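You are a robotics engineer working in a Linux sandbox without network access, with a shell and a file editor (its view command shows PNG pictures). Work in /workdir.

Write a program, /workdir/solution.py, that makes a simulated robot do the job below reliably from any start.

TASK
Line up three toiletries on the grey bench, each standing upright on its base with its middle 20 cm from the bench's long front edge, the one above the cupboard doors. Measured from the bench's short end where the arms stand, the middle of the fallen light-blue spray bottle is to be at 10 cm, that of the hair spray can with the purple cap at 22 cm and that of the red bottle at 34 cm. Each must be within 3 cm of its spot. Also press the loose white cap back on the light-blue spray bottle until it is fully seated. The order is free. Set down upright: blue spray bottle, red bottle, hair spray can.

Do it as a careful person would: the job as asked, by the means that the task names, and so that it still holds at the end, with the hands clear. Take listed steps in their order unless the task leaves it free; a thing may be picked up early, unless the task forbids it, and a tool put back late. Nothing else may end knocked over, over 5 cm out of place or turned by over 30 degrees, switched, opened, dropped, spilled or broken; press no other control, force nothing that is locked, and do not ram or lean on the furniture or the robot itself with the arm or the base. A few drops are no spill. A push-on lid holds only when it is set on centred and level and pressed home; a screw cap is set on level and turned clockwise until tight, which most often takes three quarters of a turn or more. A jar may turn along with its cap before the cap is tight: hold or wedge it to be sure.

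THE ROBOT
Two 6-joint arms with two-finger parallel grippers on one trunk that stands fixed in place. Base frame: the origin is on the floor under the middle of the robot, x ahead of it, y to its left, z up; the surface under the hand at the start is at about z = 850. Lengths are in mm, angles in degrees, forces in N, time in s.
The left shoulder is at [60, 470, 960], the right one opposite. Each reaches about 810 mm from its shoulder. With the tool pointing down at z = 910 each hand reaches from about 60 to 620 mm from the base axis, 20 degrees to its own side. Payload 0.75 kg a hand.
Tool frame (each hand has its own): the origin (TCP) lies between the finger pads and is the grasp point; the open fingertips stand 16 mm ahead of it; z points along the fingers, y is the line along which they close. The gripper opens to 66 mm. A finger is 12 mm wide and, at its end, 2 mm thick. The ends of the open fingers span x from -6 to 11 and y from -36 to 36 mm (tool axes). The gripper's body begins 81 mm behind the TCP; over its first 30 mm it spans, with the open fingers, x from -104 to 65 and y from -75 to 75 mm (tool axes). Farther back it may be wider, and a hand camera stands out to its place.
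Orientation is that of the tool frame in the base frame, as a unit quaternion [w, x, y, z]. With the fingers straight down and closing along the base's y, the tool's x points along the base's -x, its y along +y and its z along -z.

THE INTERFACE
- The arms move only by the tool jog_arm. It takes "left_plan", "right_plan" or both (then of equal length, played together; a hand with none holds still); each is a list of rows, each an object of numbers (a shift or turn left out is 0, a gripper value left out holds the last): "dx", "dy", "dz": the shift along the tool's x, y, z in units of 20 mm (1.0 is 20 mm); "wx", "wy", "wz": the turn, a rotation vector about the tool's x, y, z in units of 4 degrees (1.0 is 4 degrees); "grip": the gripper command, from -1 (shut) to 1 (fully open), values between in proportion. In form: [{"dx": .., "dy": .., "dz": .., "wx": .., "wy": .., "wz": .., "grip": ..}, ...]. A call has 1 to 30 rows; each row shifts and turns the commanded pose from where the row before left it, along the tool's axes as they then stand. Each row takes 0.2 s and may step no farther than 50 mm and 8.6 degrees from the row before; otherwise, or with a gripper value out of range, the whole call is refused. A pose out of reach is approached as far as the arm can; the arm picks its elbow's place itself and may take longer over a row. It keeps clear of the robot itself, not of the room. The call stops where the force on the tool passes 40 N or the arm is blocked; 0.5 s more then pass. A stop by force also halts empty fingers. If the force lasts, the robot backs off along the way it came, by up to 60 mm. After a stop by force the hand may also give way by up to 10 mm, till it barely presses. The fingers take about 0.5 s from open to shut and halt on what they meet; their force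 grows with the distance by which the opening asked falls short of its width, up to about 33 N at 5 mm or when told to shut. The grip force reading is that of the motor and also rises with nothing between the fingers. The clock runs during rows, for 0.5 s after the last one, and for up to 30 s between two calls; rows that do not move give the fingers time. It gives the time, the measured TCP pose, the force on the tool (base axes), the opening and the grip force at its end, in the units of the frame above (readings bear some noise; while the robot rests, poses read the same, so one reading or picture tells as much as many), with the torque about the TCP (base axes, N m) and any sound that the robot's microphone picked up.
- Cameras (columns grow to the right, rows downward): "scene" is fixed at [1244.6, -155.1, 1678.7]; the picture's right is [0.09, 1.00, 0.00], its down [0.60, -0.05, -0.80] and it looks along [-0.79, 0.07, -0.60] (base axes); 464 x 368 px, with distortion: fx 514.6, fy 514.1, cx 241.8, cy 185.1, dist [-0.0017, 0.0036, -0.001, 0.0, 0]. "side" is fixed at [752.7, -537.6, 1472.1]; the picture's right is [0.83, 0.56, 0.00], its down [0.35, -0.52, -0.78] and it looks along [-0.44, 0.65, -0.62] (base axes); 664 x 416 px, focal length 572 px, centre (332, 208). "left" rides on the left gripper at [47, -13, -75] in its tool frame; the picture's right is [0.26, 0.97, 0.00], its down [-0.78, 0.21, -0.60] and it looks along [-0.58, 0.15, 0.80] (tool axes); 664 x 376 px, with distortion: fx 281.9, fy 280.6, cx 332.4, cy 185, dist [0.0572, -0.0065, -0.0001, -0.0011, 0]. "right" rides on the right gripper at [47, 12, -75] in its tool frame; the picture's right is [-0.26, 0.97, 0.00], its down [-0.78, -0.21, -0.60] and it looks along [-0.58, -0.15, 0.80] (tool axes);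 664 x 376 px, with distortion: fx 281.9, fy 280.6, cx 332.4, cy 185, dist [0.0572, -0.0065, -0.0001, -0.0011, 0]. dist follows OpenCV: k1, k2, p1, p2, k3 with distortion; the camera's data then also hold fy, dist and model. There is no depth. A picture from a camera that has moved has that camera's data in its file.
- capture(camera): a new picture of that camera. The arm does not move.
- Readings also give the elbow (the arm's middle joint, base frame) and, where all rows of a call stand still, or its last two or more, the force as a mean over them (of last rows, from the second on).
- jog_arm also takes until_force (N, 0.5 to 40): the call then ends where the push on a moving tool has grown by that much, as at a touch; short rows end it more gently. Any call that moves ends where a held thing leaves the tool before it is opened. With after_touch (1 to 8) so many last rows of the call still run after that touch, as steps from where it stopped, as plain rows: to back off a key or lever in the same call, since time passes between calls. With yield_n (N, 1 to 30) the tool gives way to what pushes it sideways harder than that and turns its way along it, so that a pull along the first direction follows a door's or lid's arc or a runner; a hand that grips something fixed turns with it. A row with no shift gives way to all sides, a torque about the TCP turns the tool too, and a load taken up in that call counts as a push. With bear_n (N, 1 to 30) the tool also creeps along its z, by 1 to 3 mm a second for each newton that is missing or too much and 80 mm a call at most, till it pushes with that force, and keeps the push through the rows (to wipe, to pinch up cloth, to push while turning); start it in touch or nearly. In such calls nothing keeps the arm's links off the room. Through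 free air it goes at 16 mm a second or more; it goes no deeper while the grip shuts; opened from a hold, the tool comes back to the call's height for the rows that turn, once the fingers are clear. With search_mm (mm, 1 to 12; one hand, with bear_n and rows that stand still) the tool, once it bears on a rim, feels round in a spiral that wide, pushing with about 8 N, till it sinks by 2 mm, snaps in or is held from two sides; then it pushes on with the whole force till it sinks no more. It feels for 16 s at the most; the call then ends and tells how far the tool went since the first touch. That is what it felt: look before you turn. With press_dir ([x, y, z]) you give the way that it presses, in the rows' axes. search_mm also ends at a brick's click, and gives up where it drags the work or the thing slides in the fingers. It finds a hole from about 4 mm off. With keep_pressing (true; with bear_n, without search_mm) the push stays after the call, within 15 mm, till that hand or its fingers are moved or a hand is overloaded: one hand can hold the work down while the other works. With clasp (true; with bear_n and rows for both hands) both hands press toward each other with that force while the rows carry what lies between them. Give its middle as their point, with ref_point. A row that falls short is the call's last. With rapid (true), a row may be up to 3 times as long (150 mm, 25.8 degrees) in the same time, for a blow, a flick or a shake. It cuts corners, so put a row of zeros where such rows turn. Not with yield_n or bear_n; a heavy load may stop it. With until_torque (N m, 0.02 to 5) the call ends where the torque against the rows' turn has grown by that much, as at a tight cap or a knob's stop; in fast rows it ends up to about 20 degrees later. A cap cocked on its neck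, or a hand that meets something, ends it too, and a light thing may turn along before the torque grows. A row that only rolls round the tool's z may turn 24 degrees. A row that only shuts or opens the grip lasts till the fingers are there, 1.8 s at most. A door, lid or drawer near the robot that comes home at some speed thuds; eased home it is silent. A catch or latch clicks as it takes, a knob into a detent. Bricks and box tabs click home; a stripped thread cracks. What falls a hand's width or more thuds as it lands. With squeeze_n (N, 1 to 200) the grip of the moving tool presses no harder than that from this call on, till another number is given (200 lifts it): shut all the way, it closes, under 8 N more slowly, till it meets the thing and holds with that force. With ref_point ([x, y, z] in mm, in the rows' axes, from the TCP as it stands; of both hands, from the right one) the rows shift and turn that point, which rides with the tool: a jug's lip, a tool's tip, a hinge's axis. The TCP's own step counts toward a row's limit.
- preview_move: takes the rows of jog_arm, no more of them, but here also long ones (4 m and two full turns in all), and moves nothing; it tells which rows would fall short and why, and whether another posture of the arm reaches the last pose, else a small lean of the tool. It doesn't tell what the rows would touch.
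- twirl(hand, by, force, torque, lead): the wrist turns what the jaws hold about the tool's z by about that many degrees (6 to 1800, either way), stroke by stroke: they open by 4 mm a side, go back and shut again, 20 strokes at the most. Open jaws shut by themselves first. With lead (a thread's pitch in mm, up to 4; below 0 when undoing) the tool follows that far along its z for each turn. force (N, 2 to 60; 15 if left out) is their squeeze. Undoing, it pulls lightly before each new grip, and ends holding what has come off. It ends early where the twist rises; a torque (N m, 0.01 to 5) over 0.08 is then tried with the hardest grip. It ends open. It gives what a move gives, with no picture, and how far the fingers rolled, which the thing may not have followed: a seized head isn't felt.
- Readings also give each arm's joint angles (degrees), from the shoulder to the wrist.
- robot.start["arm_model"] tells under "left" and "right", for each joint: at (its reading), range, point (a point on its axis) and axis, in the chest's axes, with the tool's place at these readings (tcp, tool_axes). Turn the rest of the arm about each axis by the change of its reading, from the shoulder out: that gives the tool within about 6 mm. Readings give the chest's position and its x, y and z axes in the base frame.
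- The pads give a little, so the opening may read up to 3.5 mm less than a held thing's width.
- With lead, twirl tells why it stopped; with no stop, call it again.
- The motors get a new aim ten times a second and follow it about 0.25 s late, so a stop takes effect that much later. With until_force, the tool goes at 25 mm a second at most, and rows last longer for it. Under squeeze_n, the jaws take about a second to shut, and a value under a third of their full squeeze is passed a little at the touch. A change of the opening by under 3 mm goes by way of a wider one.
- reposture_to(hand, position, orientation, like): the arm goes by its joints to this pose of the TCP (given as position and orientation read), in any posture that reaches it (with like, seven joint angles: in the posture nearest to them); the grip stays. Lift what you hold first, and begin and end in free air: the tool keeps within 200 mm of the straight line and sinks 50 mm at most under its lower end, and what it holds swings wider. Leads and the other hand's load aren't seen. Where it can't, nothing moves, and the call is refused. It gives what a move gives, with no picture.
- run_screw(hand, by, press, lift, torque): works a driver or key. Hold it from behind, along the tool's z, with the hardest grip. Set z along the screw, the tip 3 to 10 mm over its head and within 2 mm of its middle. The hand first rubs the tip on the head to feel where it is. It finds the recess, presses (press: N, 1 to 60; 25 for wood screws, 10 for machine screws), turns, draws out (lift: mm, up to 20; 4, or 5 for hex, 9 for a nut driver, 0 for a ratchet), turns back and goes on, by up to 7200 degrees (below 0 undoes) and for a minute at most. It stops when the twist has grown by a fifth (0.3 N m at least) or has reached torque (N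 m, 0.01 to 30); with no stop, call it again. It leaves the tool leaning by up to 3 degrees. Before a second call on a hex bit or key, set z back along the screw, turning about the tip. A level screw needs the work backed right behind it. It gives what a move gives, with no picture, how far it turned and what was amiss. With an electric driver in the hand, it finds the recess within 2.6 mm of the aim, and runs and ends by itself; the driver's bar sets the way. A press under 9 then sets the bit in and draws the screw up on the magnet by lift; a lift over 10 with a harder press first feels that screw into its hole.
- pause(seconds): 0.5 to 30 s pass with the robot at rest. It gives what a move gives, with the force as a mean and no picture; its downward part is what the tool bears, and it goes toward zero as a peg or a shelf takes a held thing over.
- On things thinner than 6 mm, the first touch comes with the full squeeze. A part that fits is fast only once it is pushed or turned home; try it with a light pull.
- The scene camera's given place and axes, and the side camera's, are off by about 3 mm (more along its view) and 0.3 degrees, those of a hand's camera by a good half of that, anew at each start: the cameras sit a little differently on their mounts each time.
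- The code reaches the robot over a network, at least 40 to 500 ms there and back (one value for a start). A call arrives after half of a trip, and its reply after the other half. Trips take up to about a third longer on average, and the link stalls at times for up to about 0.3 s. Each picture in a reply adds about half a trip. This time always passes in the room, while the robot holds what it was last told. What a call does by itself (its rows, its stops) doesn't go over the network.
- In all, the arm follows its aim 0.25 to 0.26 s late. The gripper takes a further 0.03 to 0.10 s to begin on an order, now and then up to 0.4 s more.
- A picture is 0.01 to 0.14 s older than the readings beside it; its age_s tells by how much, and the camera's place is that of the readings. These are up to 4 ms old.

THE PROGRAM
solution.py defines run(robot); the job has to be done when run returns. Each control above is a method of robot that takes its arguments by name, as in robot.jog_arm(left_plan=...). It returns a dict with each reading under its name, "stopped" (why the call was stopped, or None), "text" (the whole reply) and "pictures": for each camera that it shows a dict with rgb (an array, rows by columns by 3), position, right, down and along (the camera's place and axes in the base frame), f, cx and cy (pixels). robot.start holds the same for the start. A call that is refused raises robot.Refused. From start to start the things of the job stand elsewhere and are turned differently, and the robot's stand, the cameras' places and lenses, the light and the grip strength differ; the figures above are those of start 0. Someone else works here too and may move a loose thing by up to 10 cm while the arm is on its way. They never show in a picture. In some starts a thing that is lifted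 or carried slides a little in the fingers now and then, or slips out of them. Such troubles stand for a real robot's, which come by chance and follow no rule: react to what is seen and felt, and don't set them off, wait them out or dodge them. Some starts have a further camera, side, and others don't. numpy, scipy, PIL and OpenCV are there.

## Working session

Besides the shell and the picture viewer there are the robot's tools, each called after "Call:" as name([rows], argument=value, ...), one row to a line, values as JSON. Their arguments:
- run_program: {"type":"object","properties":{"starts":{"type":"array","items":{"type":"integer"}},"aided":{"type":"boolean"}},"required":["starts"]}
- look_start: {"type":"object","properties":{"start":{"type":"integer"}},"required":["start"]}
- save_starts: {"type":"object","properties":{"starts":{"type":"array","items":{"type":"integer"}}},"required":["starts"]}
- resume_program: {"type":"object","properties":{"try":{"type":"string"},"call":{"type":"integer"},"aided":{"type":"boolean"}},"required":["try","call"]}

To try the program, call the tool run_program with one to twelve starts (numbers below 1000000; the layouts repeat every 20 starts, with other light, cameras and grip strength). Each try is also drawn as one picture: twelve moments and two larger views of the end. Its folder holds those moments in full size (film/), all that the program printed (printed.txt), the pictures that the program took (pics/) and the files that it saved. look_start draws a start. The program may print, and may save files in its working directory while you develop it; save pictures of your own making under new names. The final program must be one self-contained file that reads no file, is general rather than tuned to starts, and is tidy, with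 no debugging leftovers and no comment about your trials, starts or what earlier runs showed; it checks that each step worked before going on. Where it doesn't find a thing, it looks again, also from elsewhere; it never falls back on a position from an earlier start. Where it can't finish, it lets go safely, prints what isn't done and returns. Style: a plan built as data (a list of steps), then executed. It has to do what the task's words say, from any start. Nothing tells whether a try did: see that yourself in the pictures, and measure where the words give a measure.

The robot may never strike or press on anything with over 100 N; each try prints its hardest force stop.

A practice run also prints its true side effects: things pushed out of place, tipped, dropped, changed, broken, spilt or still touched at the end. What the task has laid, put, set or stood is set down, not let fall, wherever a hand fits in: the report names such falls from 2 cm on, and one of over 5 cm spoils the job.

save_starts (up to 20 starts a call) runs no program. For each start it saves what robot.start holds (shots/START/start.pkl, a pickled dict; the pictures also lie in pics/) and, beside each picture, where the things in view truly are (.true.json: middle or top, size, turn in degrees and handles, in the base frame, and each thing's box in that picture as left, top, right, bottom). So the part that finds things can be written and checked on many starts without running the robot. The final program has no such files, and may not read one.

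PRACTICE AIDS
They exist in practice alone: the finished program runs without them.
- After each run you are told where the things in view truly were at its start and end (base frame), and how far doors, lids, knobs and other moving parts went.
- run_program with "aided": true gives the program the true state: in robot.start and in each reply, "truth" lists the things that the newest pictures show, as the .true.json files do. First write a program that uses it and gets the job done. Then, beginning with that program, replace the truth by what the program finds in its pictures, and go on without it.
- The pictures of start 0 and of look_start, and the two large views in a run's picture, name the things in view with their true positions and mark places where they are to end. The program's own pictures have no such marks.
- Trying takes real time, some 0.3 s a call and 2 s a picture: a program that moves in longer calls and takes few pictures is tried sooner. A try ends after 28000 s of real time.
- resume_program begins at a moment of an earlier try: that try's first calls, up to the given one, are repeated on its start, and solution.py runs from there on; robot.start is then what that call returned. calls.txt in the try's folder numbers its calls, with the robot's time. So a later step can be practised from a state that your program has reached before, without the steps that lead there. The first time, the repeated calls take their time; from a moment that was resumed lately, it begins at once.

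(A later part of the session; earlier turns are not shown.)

View /workdir/runs/018_start206/film.png

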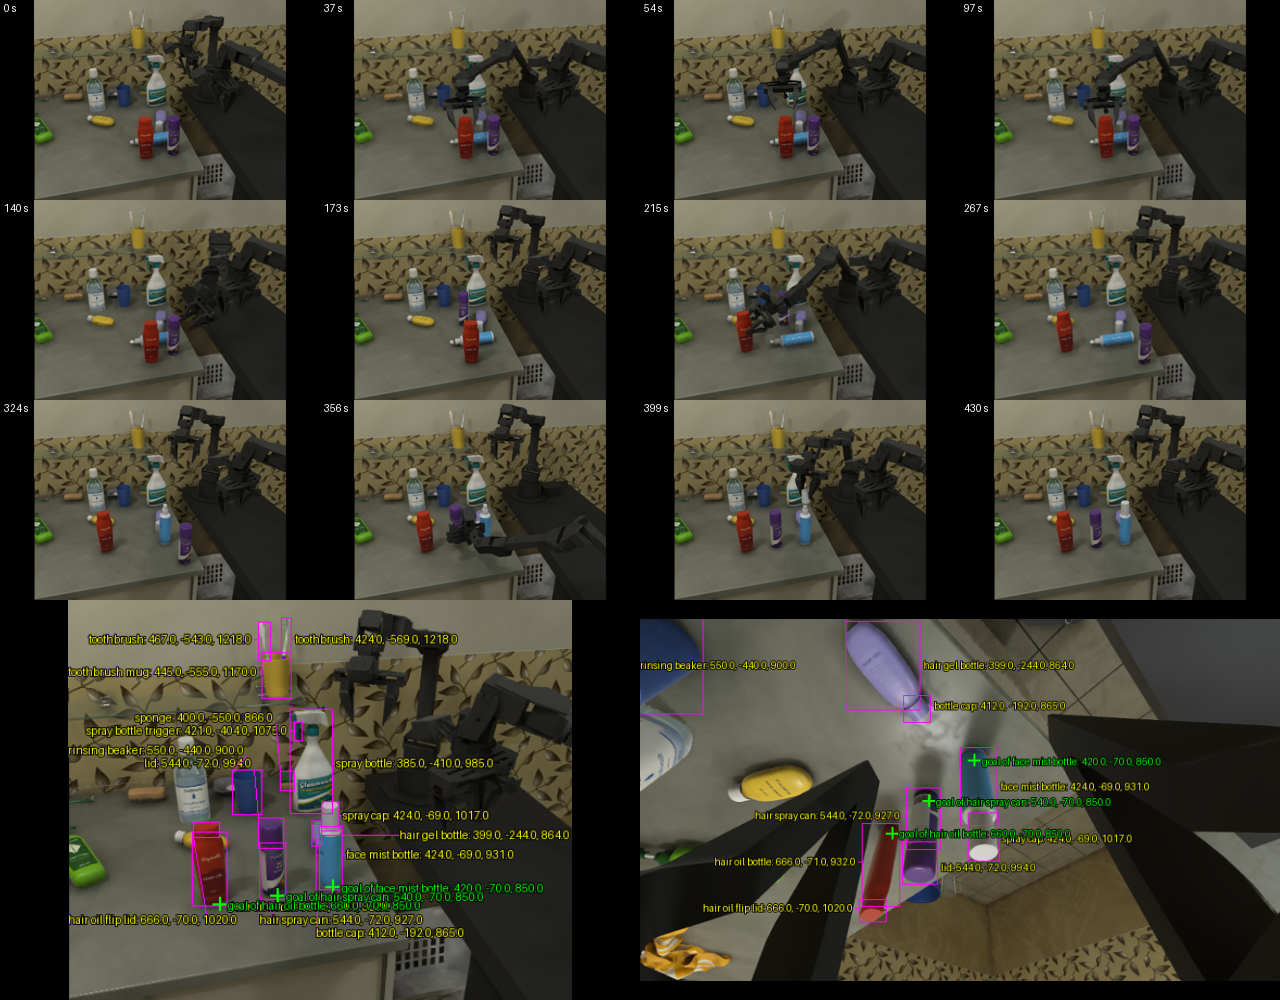

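```bash
cd /workdir && sed -n 1180,1743p solution.py
```

```text
            self.held.pose = self.tool @ self.in_hand

    @property
    def tool(self):
        """Where the hand truly is, as far as the pictures have shown."""
        return displaced(self.reading, self.error)

    @property
    def grip_height(self):
        """How far from its base the held thing is gripped."""
        return -self.in_hand[:3, 3] @ self.in_hand[:3, 2]

    def sighted(self, tool):
        """Take in where the hand was seen, and explain what can be by offsets of the joints."""
        self.error, self.sighted_at = difference(tool, self.reading), self.reading.copy()
        self.sightings = [(q, error) for q, error in self.sightings if np.abs(q - self.posture).max() > 25]
        self.sightings.append((self.posture, self.error))
        rows = np.vstack([self.kin.jacobian(q) / self.SIGHTING_DOUBT[:, None] for q, _ in self.sightings])
        errors = np.concatenate([error / self.SIGHTING_DOUBT for _, error in self.sightings])
        self.offsets = np.linalg.solve(rows.T @ rows + np.diag(self.JOINT_DOUBT ** -2.0), rows.T @ errors)
        self.unexplained = self.error - self.kin.jacobian(self.posture) @ self.offsets

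    def strangeness(self, q):
        """From 0 where the hand was last sighted to 1 far from there."""
        distance, angle = (1e3, 0.0) if self.sighted_at is None else gap(self.kin.tool(q), self.sighted_at)
        return min(1.0, distance / 250 + angle / 50)

    def error_at(self, q):
        return self.kin.jacobian(q) @ self.offsets + self.unexplained * (1.0 - self.strangeness(q) ** 3)

    @property
    def doubt(self):
        """How far off the hand may be."""
        most = np.array([3.0] * 3 + [7.0 if self.sightings else 10.0] * 3)
        return most * min(1.0, 0.1 + self.strangeness(self.posture))

    def distance(self, points):
        """About how far the points keep from this arm."""
        _, fore, tool = self.kin.frames(self.posture)
        joints = [self.kin.shoulder, fore[:3, 3], apply(tool, (0, 0, -200)), apply(tool, (0, 0, -100)), tool[:3, 3]]
        gaps = []
        for a, b, radius in zip(joints, joints[1:], (75.0, 45.0, 100.0, 60.0)):
            share = np.clip((points - a) @ (b - a) / np.sum((b - a) ** 2), 0.0, 1.0)
            gaps.append(np.linalg.norm(points - a - share[:, None] * (b - a), axis=1) - radius)
        return np.min(gaps, axis=0)

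    def joints_for(self, pose, near):
        """The joints for a pose as it would be read; just out of reach, the hand leans toward the shoulder."""
        lack = 4.0 - self.kin.spare_reach(pose)
        if lack > 0:
            back = -self.kin.TOOL * pose[:3, 2]
            inward = unit(self.kin.shoulder - pose[:3, 3] - back)
            pose = turned(pose, turn_between(unit(back), unit(back + min(1.5 * lack, 25.0) * inward)), pose[:3, 3])
            pose = shifted(pose, max(3.0 - self.kin.spare_reach(pose), 0.0) * inward)
        q = self.kin.nearest_posture(pose, near, -2.0)
        if q is None:
            raise Setback(f"the {self.hand} arm can't reach its aim")
        return q

    def friction(self, q, way):
        """How far the command has to lead each joint for it to move that way (0: to rest easily)."""
        tool = self.kin.tool(q)
        lever = np.linalg.norm((apply(tool, (0, 0, -110)) - self.kin.shoulder)[:2]) / 550
        backward = np.array([-0.22, -0.4 - 1.4 * lever, -0.65, -0.25, -0.25, -0.25])
        forward = np.array([0.15, 0.3, 0.05, 0.2, 0.35, 0.2])
        return (forward + backward) / 2 + way * (forward - backward) / 2

    def jog(self, rows, **options):
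        reply = self.robot.jog_arm(**{self.hand + "_plan": rows}, **options)
        self.take_readings(reply)
        if reply["stopped"]:
            self.command = self.reading.copy()
        return reply

    def follow(self, postures):
        """Lead the commanded pose through the postures. Tells whether it got to the end."""
        rows = []
        for q in postures:
            for pose in straight_line(self.command, self.kin.tool(q), 45.0, 8.0):
                step = inverse(self.command) @ pose
                values = np.r_[step[:3, 3] / 20, rotation_vector(step[:3, :3]) / 4]
                rows.append(dict(zip(("dx", "dy", "dz", "wx", "wy", "wz"), map(float, values))))
                self.command = pose
        for first in range(0, len(rows), 30):
            stopped = self.jog(rows[first:first + 30])["stopped"]
            self.check_grip()
            stretched = self.kin.spare_reach(self.reading) < 60  # here the joints' friction alone can stop a call
            if stopped and not stretched:
                raise Setback(f"the {self.hand} arm was stopped")
            if stopped:
                return False
        return True

    def slide(self, tool, within=1.5, step=8.0, tries=4):
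        """Go straight to a pose nearby, pushing each joint through its friction till the readings agree."""
        for _ in range(tries):
            wanted = displaced(tool, -self.error)
            miss = difference(wanted, self.reading)
            if np.linalg.norm(miss * (1.2, 1.2, 1.2, 1.0, 1.0, 0.5)) < within:
                return
            line = [self.joints_for(self.reading, self.posture)]
            for pose in straight_line(self.reading, wanted, step, step / 3):
                line.append(self.joints_for(pose, line[-1]))
            if np.abs(np.diff(line, axis=0)).max() > 60:
                raise Setback(f"the {self.hand} wrist is at a limit")
            lead, postures = self.joints_for(self.command, line[0]) - line[0], []
            for before, q in zip(line, line[1:]):
                way = np.sign(q - before) * (np.abs(line[-1] - line[0]) > min(within, 2.0) * self.FINE)
                edge = self.friction(q, way)
                resting = np.clip(lead, self.friction(q, -0.6), self.friction(q, 0.6))
                lead = np.where(way == 0, resting, edge + way * np.clip(way * (lead - edge), 0.0, 1.0))
                postures.append(q + lead)
            self.follow(postures + postures[-1:])

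    def route_to(self, goal, load, judge):
        """A path to the posture, a narrower one if there is no wide one."""
        chance = np.random.default_rng(len(self.dead_ends))
        for caution in (1.0, 0.8, 0.65, 0.5):
            route = find_path(way_points(self.kin, self.posture, goal, load, chance), judge, caution)
            if route is not None:
                return route
        self.dead_ends.append(goal)
        raise Setback(f"no free way for the {self.hand} arm")

    def travel(self, tool, obstacles, like=None, step=30.0):
        """Go to a pose by way of the joints, clear of the obstacles (each has a distance method)."""
        load = apply(self.in_hand, self.held.shape.hull) if self.held else np.empty((0, 3))

        def judge(postures):
            points = np.array([np.vstack([*self.kin.points(q, self.opening), apply(self.kin.tool(q), load)])
                               for q in postures + self.offsets])
            flat = points.reshape(-1, 3)
            gaps = [flat[:, 2] - BENCH_Z + 16.0] + [obstacle.distance(flat) for obstacle in obstacles]
            rooms = np.min(gaps, axis=0).reshape(len(points), -1).min(axis=1)
            drop = points[:, -len(load):, 2].min(axis=1) - BENCH_Z if len(load) else 0.0
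            stretch = shortfall(postures[:, 2], 45.0, 12.0)
            return rooms, shortfall(rooms, 45.0, 9.0) + stretch + 2.0 * ramp(drop, 40.0, 80.0)

        goal = self.joints_for(tool, self.posture if like is None else like)
        goal = self.joints_for(displaced(tool, -self.error_at(goal)), goal)
        for _ in range(12):
            route, postures = self.route_to(goal, load, judge), []
            for a, b in zip(route, route[1:]):
                probes = [self.kin.tool(q) for q in np.linspace(a, b, 9)]
                distance, angle = np.max([gap(p, q) for p, q in zip(probes, probes[1:])], axis=0) * 8
                count = math.ceil(max(distance, 5 * angle, 4 * np.abs(b - a).max(), 1.0) / step)
                way = np.clip(b - a, -1.0, 1.0)
                postures += [q + self.friction(q, way) for q in [*np.linspace(a, b, count + 1)[1:], b]]
            if self.follow(postures):
                if np.abs(self.posture - goal).max() > 45 and abs(goal[4]) > 15:
                    self.take_posture(self.kin.tool(goal), goal)
                if np.all(np.array(gap(self.reading, self.kin.tool(goal))) < (25.0, 10.0)):
                    return
                self.ease_off()
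        self.dead_ends.append(goal)
        raise Setback(f"the {self.hand} arm doesn't get to its aim")

    def take_posture(self, pose, q):
        """Command a pose outright, with the joints near q."""
        x, y, z, w = Rotation.from_matrix(pose[:3, :3]).as_quat().tolist()
        try:
            reply = self.robot.reposture_to(hand=self.hand, position=pose[:3, 3].tolist(), orientation=[w, x, y, z],
                                            like=np.insert(q, 2, 0.0).tolist())
        except self.robot.Refused:
            self.command = self.reading.copy()
            return
        self.take_readings(reply)
        self.command = self.reading.copy() if reply["stopped"] else pose.copy()

    def ease_off(self):
        """Command the pose that the hand has now, so that it presses on nothing."""
        self.take_posture(self.reading, self.posture)

    def press(self, force, rows):
        """Go down until the hand bears on something with this force."""
        reply = self.jog([{"dx": 0.0}] * rows, bear_n=force, press_dir=(-self.tool[2, :3]).tolist())
        self.command = self.reading.copy()
        self.check_grip()
        return reply

    def open_to(self, opening, rows=1):
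        self.jog([{"grip": float(np.clip(2 * opening / FULL_OPENING - 1, -1, 1))}] * rows)

    def check_grip(self):
        if self.held and self.opening < 2 * self.held.shape.thin - 12:
            thing, self.held = self.held, None
            raise Setback(f"the {thing.name} isn't in the fingers")


# ---------------------------------------------------------------- the job

LOOKOUTS = [{"right": ((300, -228, 1160), 58, 84), "left": ((300, 222, 1150), -65, 84)},
            {"right": ((210, -122, 1160), 25, 72), "left": ((215, 180, 1150), -45, 86)},
            {"right": ((430, -300, 1160), 80, 78), "left": ((430, 260, 1150), -85, 78)}]
EASY_POSTURE = np.array([0.0, 0.0, 90.0, 0.0, 60.0, 0.0])
FOUND = 0.5
SEATING_FORCES = (4.0, 12.0, 19.0)
HARDEST_PUSH = 23.0
ROUNDS = 15
PATIENCE = 4


def snaps(reply):
    return "snap" in str(reply.get("heard"))


def clamped(in_hand):
    """How a thing sits once the fingers have shut on it: midway between them, its axis along the pads."""
    axis = in_hand[:3, 2]
    pivot = in_hand[:3, 3] - (in_hand[:3, 3] @ axis) * axis
    return shifted(turned(in_hand, turn_between(axis, unit(axis * (1, 0, 1))), pivot), (0.0, -pivot[1], 0.0))


class Job:
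    """Keeps what is known about the bench, and carries out the steps of a plan."""

    def __init__(self, robot):
        self.robot = robot
        self.arms = {hand: Arm(robot, hand) for hand in ("right", "left")}
        self.fixed = [camera for camera in ("scene", "side") if camera in robot.start["pictures"]]
        self.camera_poses, self.parked = {}, {}
        self.things, self.bench, self.planner = the_things(), None, None
        self.arm, self.transfer, self.picked_from = None, None, None
        self.warnings = Counter()

    def warn(self, message):
        """A setback that rests on partly hidden outlines; if it keeps coming up, the pictures mislead."""
        self.warnings[message] += 1
        if self.warnings[message] <= 2:
            raise Setback(message)

    # looking

    def view(self, camera):
        picture = self.robot.capture(camera=camera)["pictures"][camera]
        parts = [part for arm in self.arms.values()
                 for part in arm.kin.parts(arm.posture + arm.offsets, arm.tool, arm.opening)]
        arm = self.arms.get(camera)
        view = View(picture, parts, arm and arm.reading)
        if arm:
            view.expected, view.doubt = arm.tool @ inverse(arm.reading) @ view.given, arm.doubt
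        elif camera in self.camera_poses:
            view.expected, view.doubt = self.camera_poses[camera], view.doubt / 10
        view.pose, view.camera = view.expected.copy(), camera
        return view

    def keep_cameras(self, views):
        for view in views:
            if view.camera in self.arms:
                self.arms[view.camera].sighted(view.tool)
            else:
                self.camera_poses[view.camera] = view.pose.copy()

    def others(self, thing):
        return [other for other in self.things.values() if other is not thing and other.pose is not None]

    def steady_views(self):
        """Pictures of the cameras whose places are well known: the fixed ones and those of parked hands."""
        return [self.view(camera) for camera in self.fixed + [hand for hand in self.arms if self.parked.get(hand)]]

    def found_elsewhere(self, views, thing):
        """The new pose of a thing that doesn't show where it was, or None."""
        others = [other for other in self.others(thing) if other.resting]
        known = thing.pose is not None and thing.resting
        here = match(views, thing, others) if known else Match(None, 0.0, 0.0)
        if here.share > FOUND + 0.1:
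            return None
        found = search(views, thing, others)
        if found.share < FOUND or found.evidence < here.evidence + 30.0 * known:
            return None
        return None if known and np.linalg.norm(thing.copy_at(found.pose).middle - thing.middle) < 10.0 else found.pose

    def glance(self):
        """Update the things' places without moving, so that the arms can keep clear of them."""
        views = self.steady_views()
        for thing in self.things.values():
            pose = self.found_elsewhere(views, thing)
            if pose is not None:
                thing.pose, thing.resting = pose, True

    def survey(self):
        """Find all the things and the bench, from one lookout after another if need be. Gives the views."""
        for lookout in LOOKOUTS:
            for arm in self.arms.values():
                self.park(arm, lookout)
            fixed, moving = ([self.view(camera) for camera in cameras] for cameras in (self.fixed, self.arms))
            missing = self.find_things(fixed, moving)
            if not missing:
                return fixed + moving
        raise Setback("can't find the " + " and the ".join(missing))

    def find_things(self, fixed, moving):
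        found = []
        for views in (fixed, fixed + moving):
            for thing in self.things.values():
                others = [other for other in found if other is not thing]
                if thing in found and thing.upright and match(views, thing, others).share > FOUND + 0.1:
                    continue
                best, found = search(views, thing, others), others
                if best.share > FOUND:
                    thing.pose, thing.resting = best.pose, True
                    found.append(thing)
            if views is fixed and found:
                fit(fixed, found)
                for view in moving:
                    follow_in_hand_view(view, [thing.copy_at(thing.pose.copy()) for thing in found])
            if found:
                fit(fixed + moving, found)
        missing = [thing.name for thing in self.things.values() if thing not in found]
        if len(found) >= 3:
            self.keep_cameras(fixed + moving)
            self.bench = self.bench or find_bench(fixed + moving, found)
        if self.bench is None:
            return missing + ["bench's edges"]
        self.bench.find_clutter(fixed + moving, found)
        self.planner = Planner(self.arms, self.bench)
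        return missing

    def check_undisturbed(self):
        views = self.steady_views()
        for thing in self.things.values():
            if thing.resting and self.found_elsewhere(views, thing) is not None:
                self.warn(f"the {thing.name} has been moved")

    def sight(self, arm, thing, view=None):
        """Find out with the hand's camera where the hand truly is. Tells whether the thing showed."""
        view = view or self.view(arm.hand)
        trial = thing.copy_at(thing.pose.copy())
        others = [other.copy_at(other.pose.copy()) for other in self.others(thing) if other.resting]
        in_front = [arm.held] * bool(arm.held)
        follow_in_hand_view(view, [trial] + others, in_front)
        share, length = support(view, trial, others + in_front)
        if share < (0.2 if arm.held else 0.4) or length < 60:
            return False
        thing.pose = trial.pose
        arm.sighted(view.tool)
        return True

    def sight_held(self, arm, view=None):
        """Find out where the held thing is: the cap with the hand's own camera, a bottle with all the others."""
        trial = arm.held.copy_at(arm.held.pose.copy())
        if trial.shape is CAP:
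            best = follow_held([view or self.view(arm.hand)], trial, [], np.array([5, 5, 8, 5, 5, 5.0]), 8.0)
        else:
            best = follow_held(self.steady_views(), trial, self.others(arm.held), np.array([5, 5, 7, 8, 8, 8.0]), 14.0)
        if best.share > 0.35:
            arm.in_hand, arm.held.pose = inverse(arm.tool) @ best.pose, best.pose

    def sight_cap_on_bottle(self, arm):
        """Sight the held cap and the bottle under it in one picture. Tells whether the bottle showed."""
        view = self.view(arm.hand)
        self.sight_held(arm, view)
        showed = self.sight(arm, self.things["spray"], view)
        arm.held.pose = arm.tool @ arm.in_hand
        return showed

    # moving

    def obstacles(self, arm):
        things = [thing for thing in self.things.values() if thing.pose is not None and thing is not arm.held]
        return things + [other for other in self.arms.values() if other is not arm] + [self.bench] * bool(self.bench)

    def park(self, arm, lookout):
        if self.parked.get(arm.hand) is not lookout:
            position, yaw, pitch = lookout[arm.hand]
            self.parked[arm.hand] = None
            arm.travel(make_pose(aim(yaw, pitch), position), self.obstacles(arm), like=EASY_POSTURE, step=40.0)
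            self.parked[arm.hand] = lookout

    def holding_upright(self, arm, base, near=None):
        """The tool pose, near the given or the planned one, that holds the thing upright with its base here."""
        pose = (self.transfer.target @ self.transfer.grasp if near is None else near) @ arm.in_hand
        return make_pose(turn_between(pose[:3, 2], UP) @ pose[:3, :3], base) @ inverse(arm.in_hand)

    def let_go(self, arm):
        thing, arm.held = arm.held, None
        thing.resting = True
        arm.ease_off()
        arm.open_to(arm.opening + 6, rows=3)
        arm.open_to(FULL_OPENING)
        arm.slide(backed_off(arm.tool), within=15.0, step=12.0)

    def lay(self, arm):
        """Lower the held thing as it is till something bears it, and let go."""
        for _ in range(4):
            height = arm.reading[2, 3]
            arm.press(3.0, rows=20)
            if height - arm.reading[2, 3] < 45.0:
                break
        self.let_go(arm)

    def stand(self, arm, spot):
        """From just over the spot: make the held thing plumb, lower it till the bench bears it, and let go."""
        thing = arm.held
        for _ in range(3):
            self.sight_held(arm)
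            tilt, height = angle_between(thing.axis, UP), thing.at(0.0)[2] - BENCH_Z
            arm.slide(self.holding_upright(arm, spot + np.clip(height, 3.0, 14.0) * UP, arm.tool), within=2.5)
            if tilt < 3.0:
                break
        arm.press(3.0, rows=10)
        thing.pose = thing.standing(*thing.pose[:2, 3], heading(thing.pose[:3, 0]))
        self.let_go(arm)

    def cap_is_down(self):
        return self.things["cap"].at(0.0)[2] < self.things["spray"].at(CAP_SEAT)[2] + 10.0

    def seat_cap(self, arm):
        """Lower the cap over the neck and press. Tells whether it was heard to snap home."""
        bottle = self.things["spray"]
        if not self.sight_cap_on_bottle(arm):
            raise Setback(f"the {bottle.name} isn't where it was")
        for height, within in ((CAP_HOVER - 4, 2.0), (28.0, 1.2), (25.0, 1.2)):
            arm.slide(self.holding_upright(arm, bottle.at(CAP_SEAT + height)), within, step=4.0)
            self.sight_cap_on_bottle(arm)
        for force in SEATING_FORCES:
            snapped = snaps(arm.press(force, rows=12))
            self.sight_cap_on_bottle(arm)
            if snapped or not self.cap_is_down():
                break
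        return snapped

    def push_home(self, arm):
        """Press on the cap's top with the shut fingertips, harder than the grip could pass on."""
        bottle = self.things["spray"]
        arm.open_to(0.0, rows=3)
        for height, within in ((20.0, 4.0), (7.0, 2.0)):
            self.sight(arm, bottle)
            over = make_pose(arm.tool[:3, :3], bottle.at(bottle.shape.height + height))
            arm.slide(backed_off(over, FINGERTIP), within)
        if not snaps(arm.press(HARDEST_PUSH, rows=15)):
            print("The cap is pressed on, but was not heard to snap.")
        arm.ease_off()
        arm.slide(backed_off(arm.tool, 40.0), within=15.0, step=12.0)
        arm.open_to(FULL_OPENING, rows=3)

    def carry(self, arm, pose, posture):
        """Bring the held thing over this pose on the bench and set it down."""
        tool, standing = pose @ self.transfer.grasp, pose[2, 2] > 0.9
        if standing:
            tool = self.holding_upright(arm, pose[:3, 3], tool)
        arm.travel(shifted(tool, LIFT * UP), self.obstacles(arm), like=posture, step=22.0)
        if standing:
            self.stand(arm, pose[:3, 3])
        else:
            self.lay(arm)

    # steps

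    def pick(self, move):
        thing = self.things[move.thing]
        self.transfer = self.planner.transfer(self.things, move)
        if self.transfer is None:
            raise Setback(f"no grasp on the {thing.name}")
        arm = self.arm = self.arms[self.transfer.hand]
        grasp = self.transfer.grasp
        self.parked[arm.hand] = None
        arm.travel(backed_off(thing.pose @ grasp, BACK_OFF + 8), self.obstacles(arm), like=self.transfer.posture)
        self.check_undisturbed()
        for distance, within in ((BACK_OFF - 14, 3.0), (0.0, 2.0)):
            if not self.sight(arm, thing):
                raise Setback(f"the {thing.name} isn't where it was")
            arm.slide(backed_off(thing.pose @ grasp, distance), within)
        if self.sight(arm, thing):
            arm.slide(thing.pose @ grasp, within=3.0)
        arm.open_to(0.0, rows=2)
        self.picked_from = thing.pose
        arm.held, arm.in_hand, thing.resting = thing, clamped(inverse(arm.tool) @ thing.pose), False
        arm.check_grip()
        arm.slide(shifted(arm.tool, LIFT * UP), within=6.0)
        self.sight_held(arm)
        if thing.upright and arm.grip_height > grasp[2, 3] + 14.0:
            self.warn(f"the {thing.name} has slid in the fingers")

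    def set_down(self, move):
        self.carry(self.arm, self.transfer.target, self.transfer.end_posture)

    def check_place(self, move):
        self.survey()
        thing = self.things[move.thing]
        if thing.upright == move.lying or np.linalg.norm((thing.middle - move.spot)[:2]) > CLOSE_ENOUGH:
            raise Setback(f"the {thing.name} isn't where it should be")

    def press_on(self, move):
        arm, bottle = self.arm, self.things["spray"]
        arm.travel(self.holding_upright(arm, bottle.at(CAP_SEAT + CAP_HOVER + 6)), self.obstacles(arm),
                   like=self.transfer.end_posture, step=22.0)
        self.check_undisturbed()
        for _ in range(3):
            snapped = self.seat_cap(arm)
            if snapped or self.cap_is_down():
                break
            arm.slide(shifted(arm.tool, (bottle.at(CAP_SEAT + CAP_HOVER) - arm.held.at(0.0)) * UP), within=6.0)
        else:
            raise Setback("the cap doesn't go down over the neck")
        arm.press(3.0, rows=10)
        bottle.shape = CAPPED
        del self.things["cap"]
        self.let_go(arm)
        if not snapped:
            self.push_home(arm)

    def check_cap(self, move):
        views, bottle = self.survey(), self.things["spray"]
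        bare = bottle.copy_at(bottle.pose)
        bare.shape = SPRAY
        if match(views, bare, self.others(bottle)).share > match(views, bottle, self.others(bottle)).share:
            bottle.shape, self.things["cap"] = SPRAY, the_things()["cap"]
            raise Setback("the cap hasn't stayed on the bottle")

    # after a setback

    def put_back(self, arm):
        """Set the held thing down: where it is if that is just over free bench, else where it came from."""
        thing = arm.held
        below = np.append(thing.pose[:2, 3], BENCH_Z)
        end, front, height = self.bench.measure(thing.at(0.0))
        room = min(other.distance(below + 20.0 * UP[None])[0] for other in self.others(thing)) - thing.shape.radius
        try:
            if thing.upright and height < 2 * LIFT and min(end, front) > 25.0 and room > 8.0:
                self.stand(arm, below)
            else:
                self.carry(arm, self.picked_from, self.transfer.posture)
        finally:
            if arm.held:
                self.lay(arm)

    def clear_hands(self):
        """Leave both hands empty, open and drawn back from whatever they were at."""
        arm = self.arm
        if arm and arm.held:
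            self.put_back(arm)
        elif arm and not self.parked.get(arm.hand):
            self.arm = None
            arm.open_to(FULL_OPENING)
            arm.slide(backed_off(arm.tool, 40.0), within=15.0, step=12.0)
        self.arm = None
        self.glance()

    def left_to_do(self):
        seen = {key for key, thing in self.things.items() if self.planner and thing.resting and thing.pose is not None}
        return [thing.name for key, thing in self.things.items()
                if not (key in seen and self.planner.in_place(key, thing))]


def run(robot):
    """Look, plan and carry the plan out; after a setback, empty the hands and begin again."""
    job, setbacks = Job(robot), Counter()
    for rounds_left in reversed(range(ROUNDS)):
        repeats = max(setbacks.values(), default=0)
        if repeats > PATIENCE and not job.arm:
            break
        try:
            job.clear_hands()
            job.survey()
            plan = job.planner.plan(job.things) if rounds_left > 1 and repeats < PATIENCE else []
            for step in plan:
                getattr(job, step.action)(step.move)
            if not plan or not job.left_to_do():
                break
        except (Setback, robot.Refused) as setback:
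            print("Setback:", setback)
            setbacks[str(setback)] += 1
    print("Not done: " + ", ".join(job.left_to_do()) if job.left_to_do() else "Done.")
```

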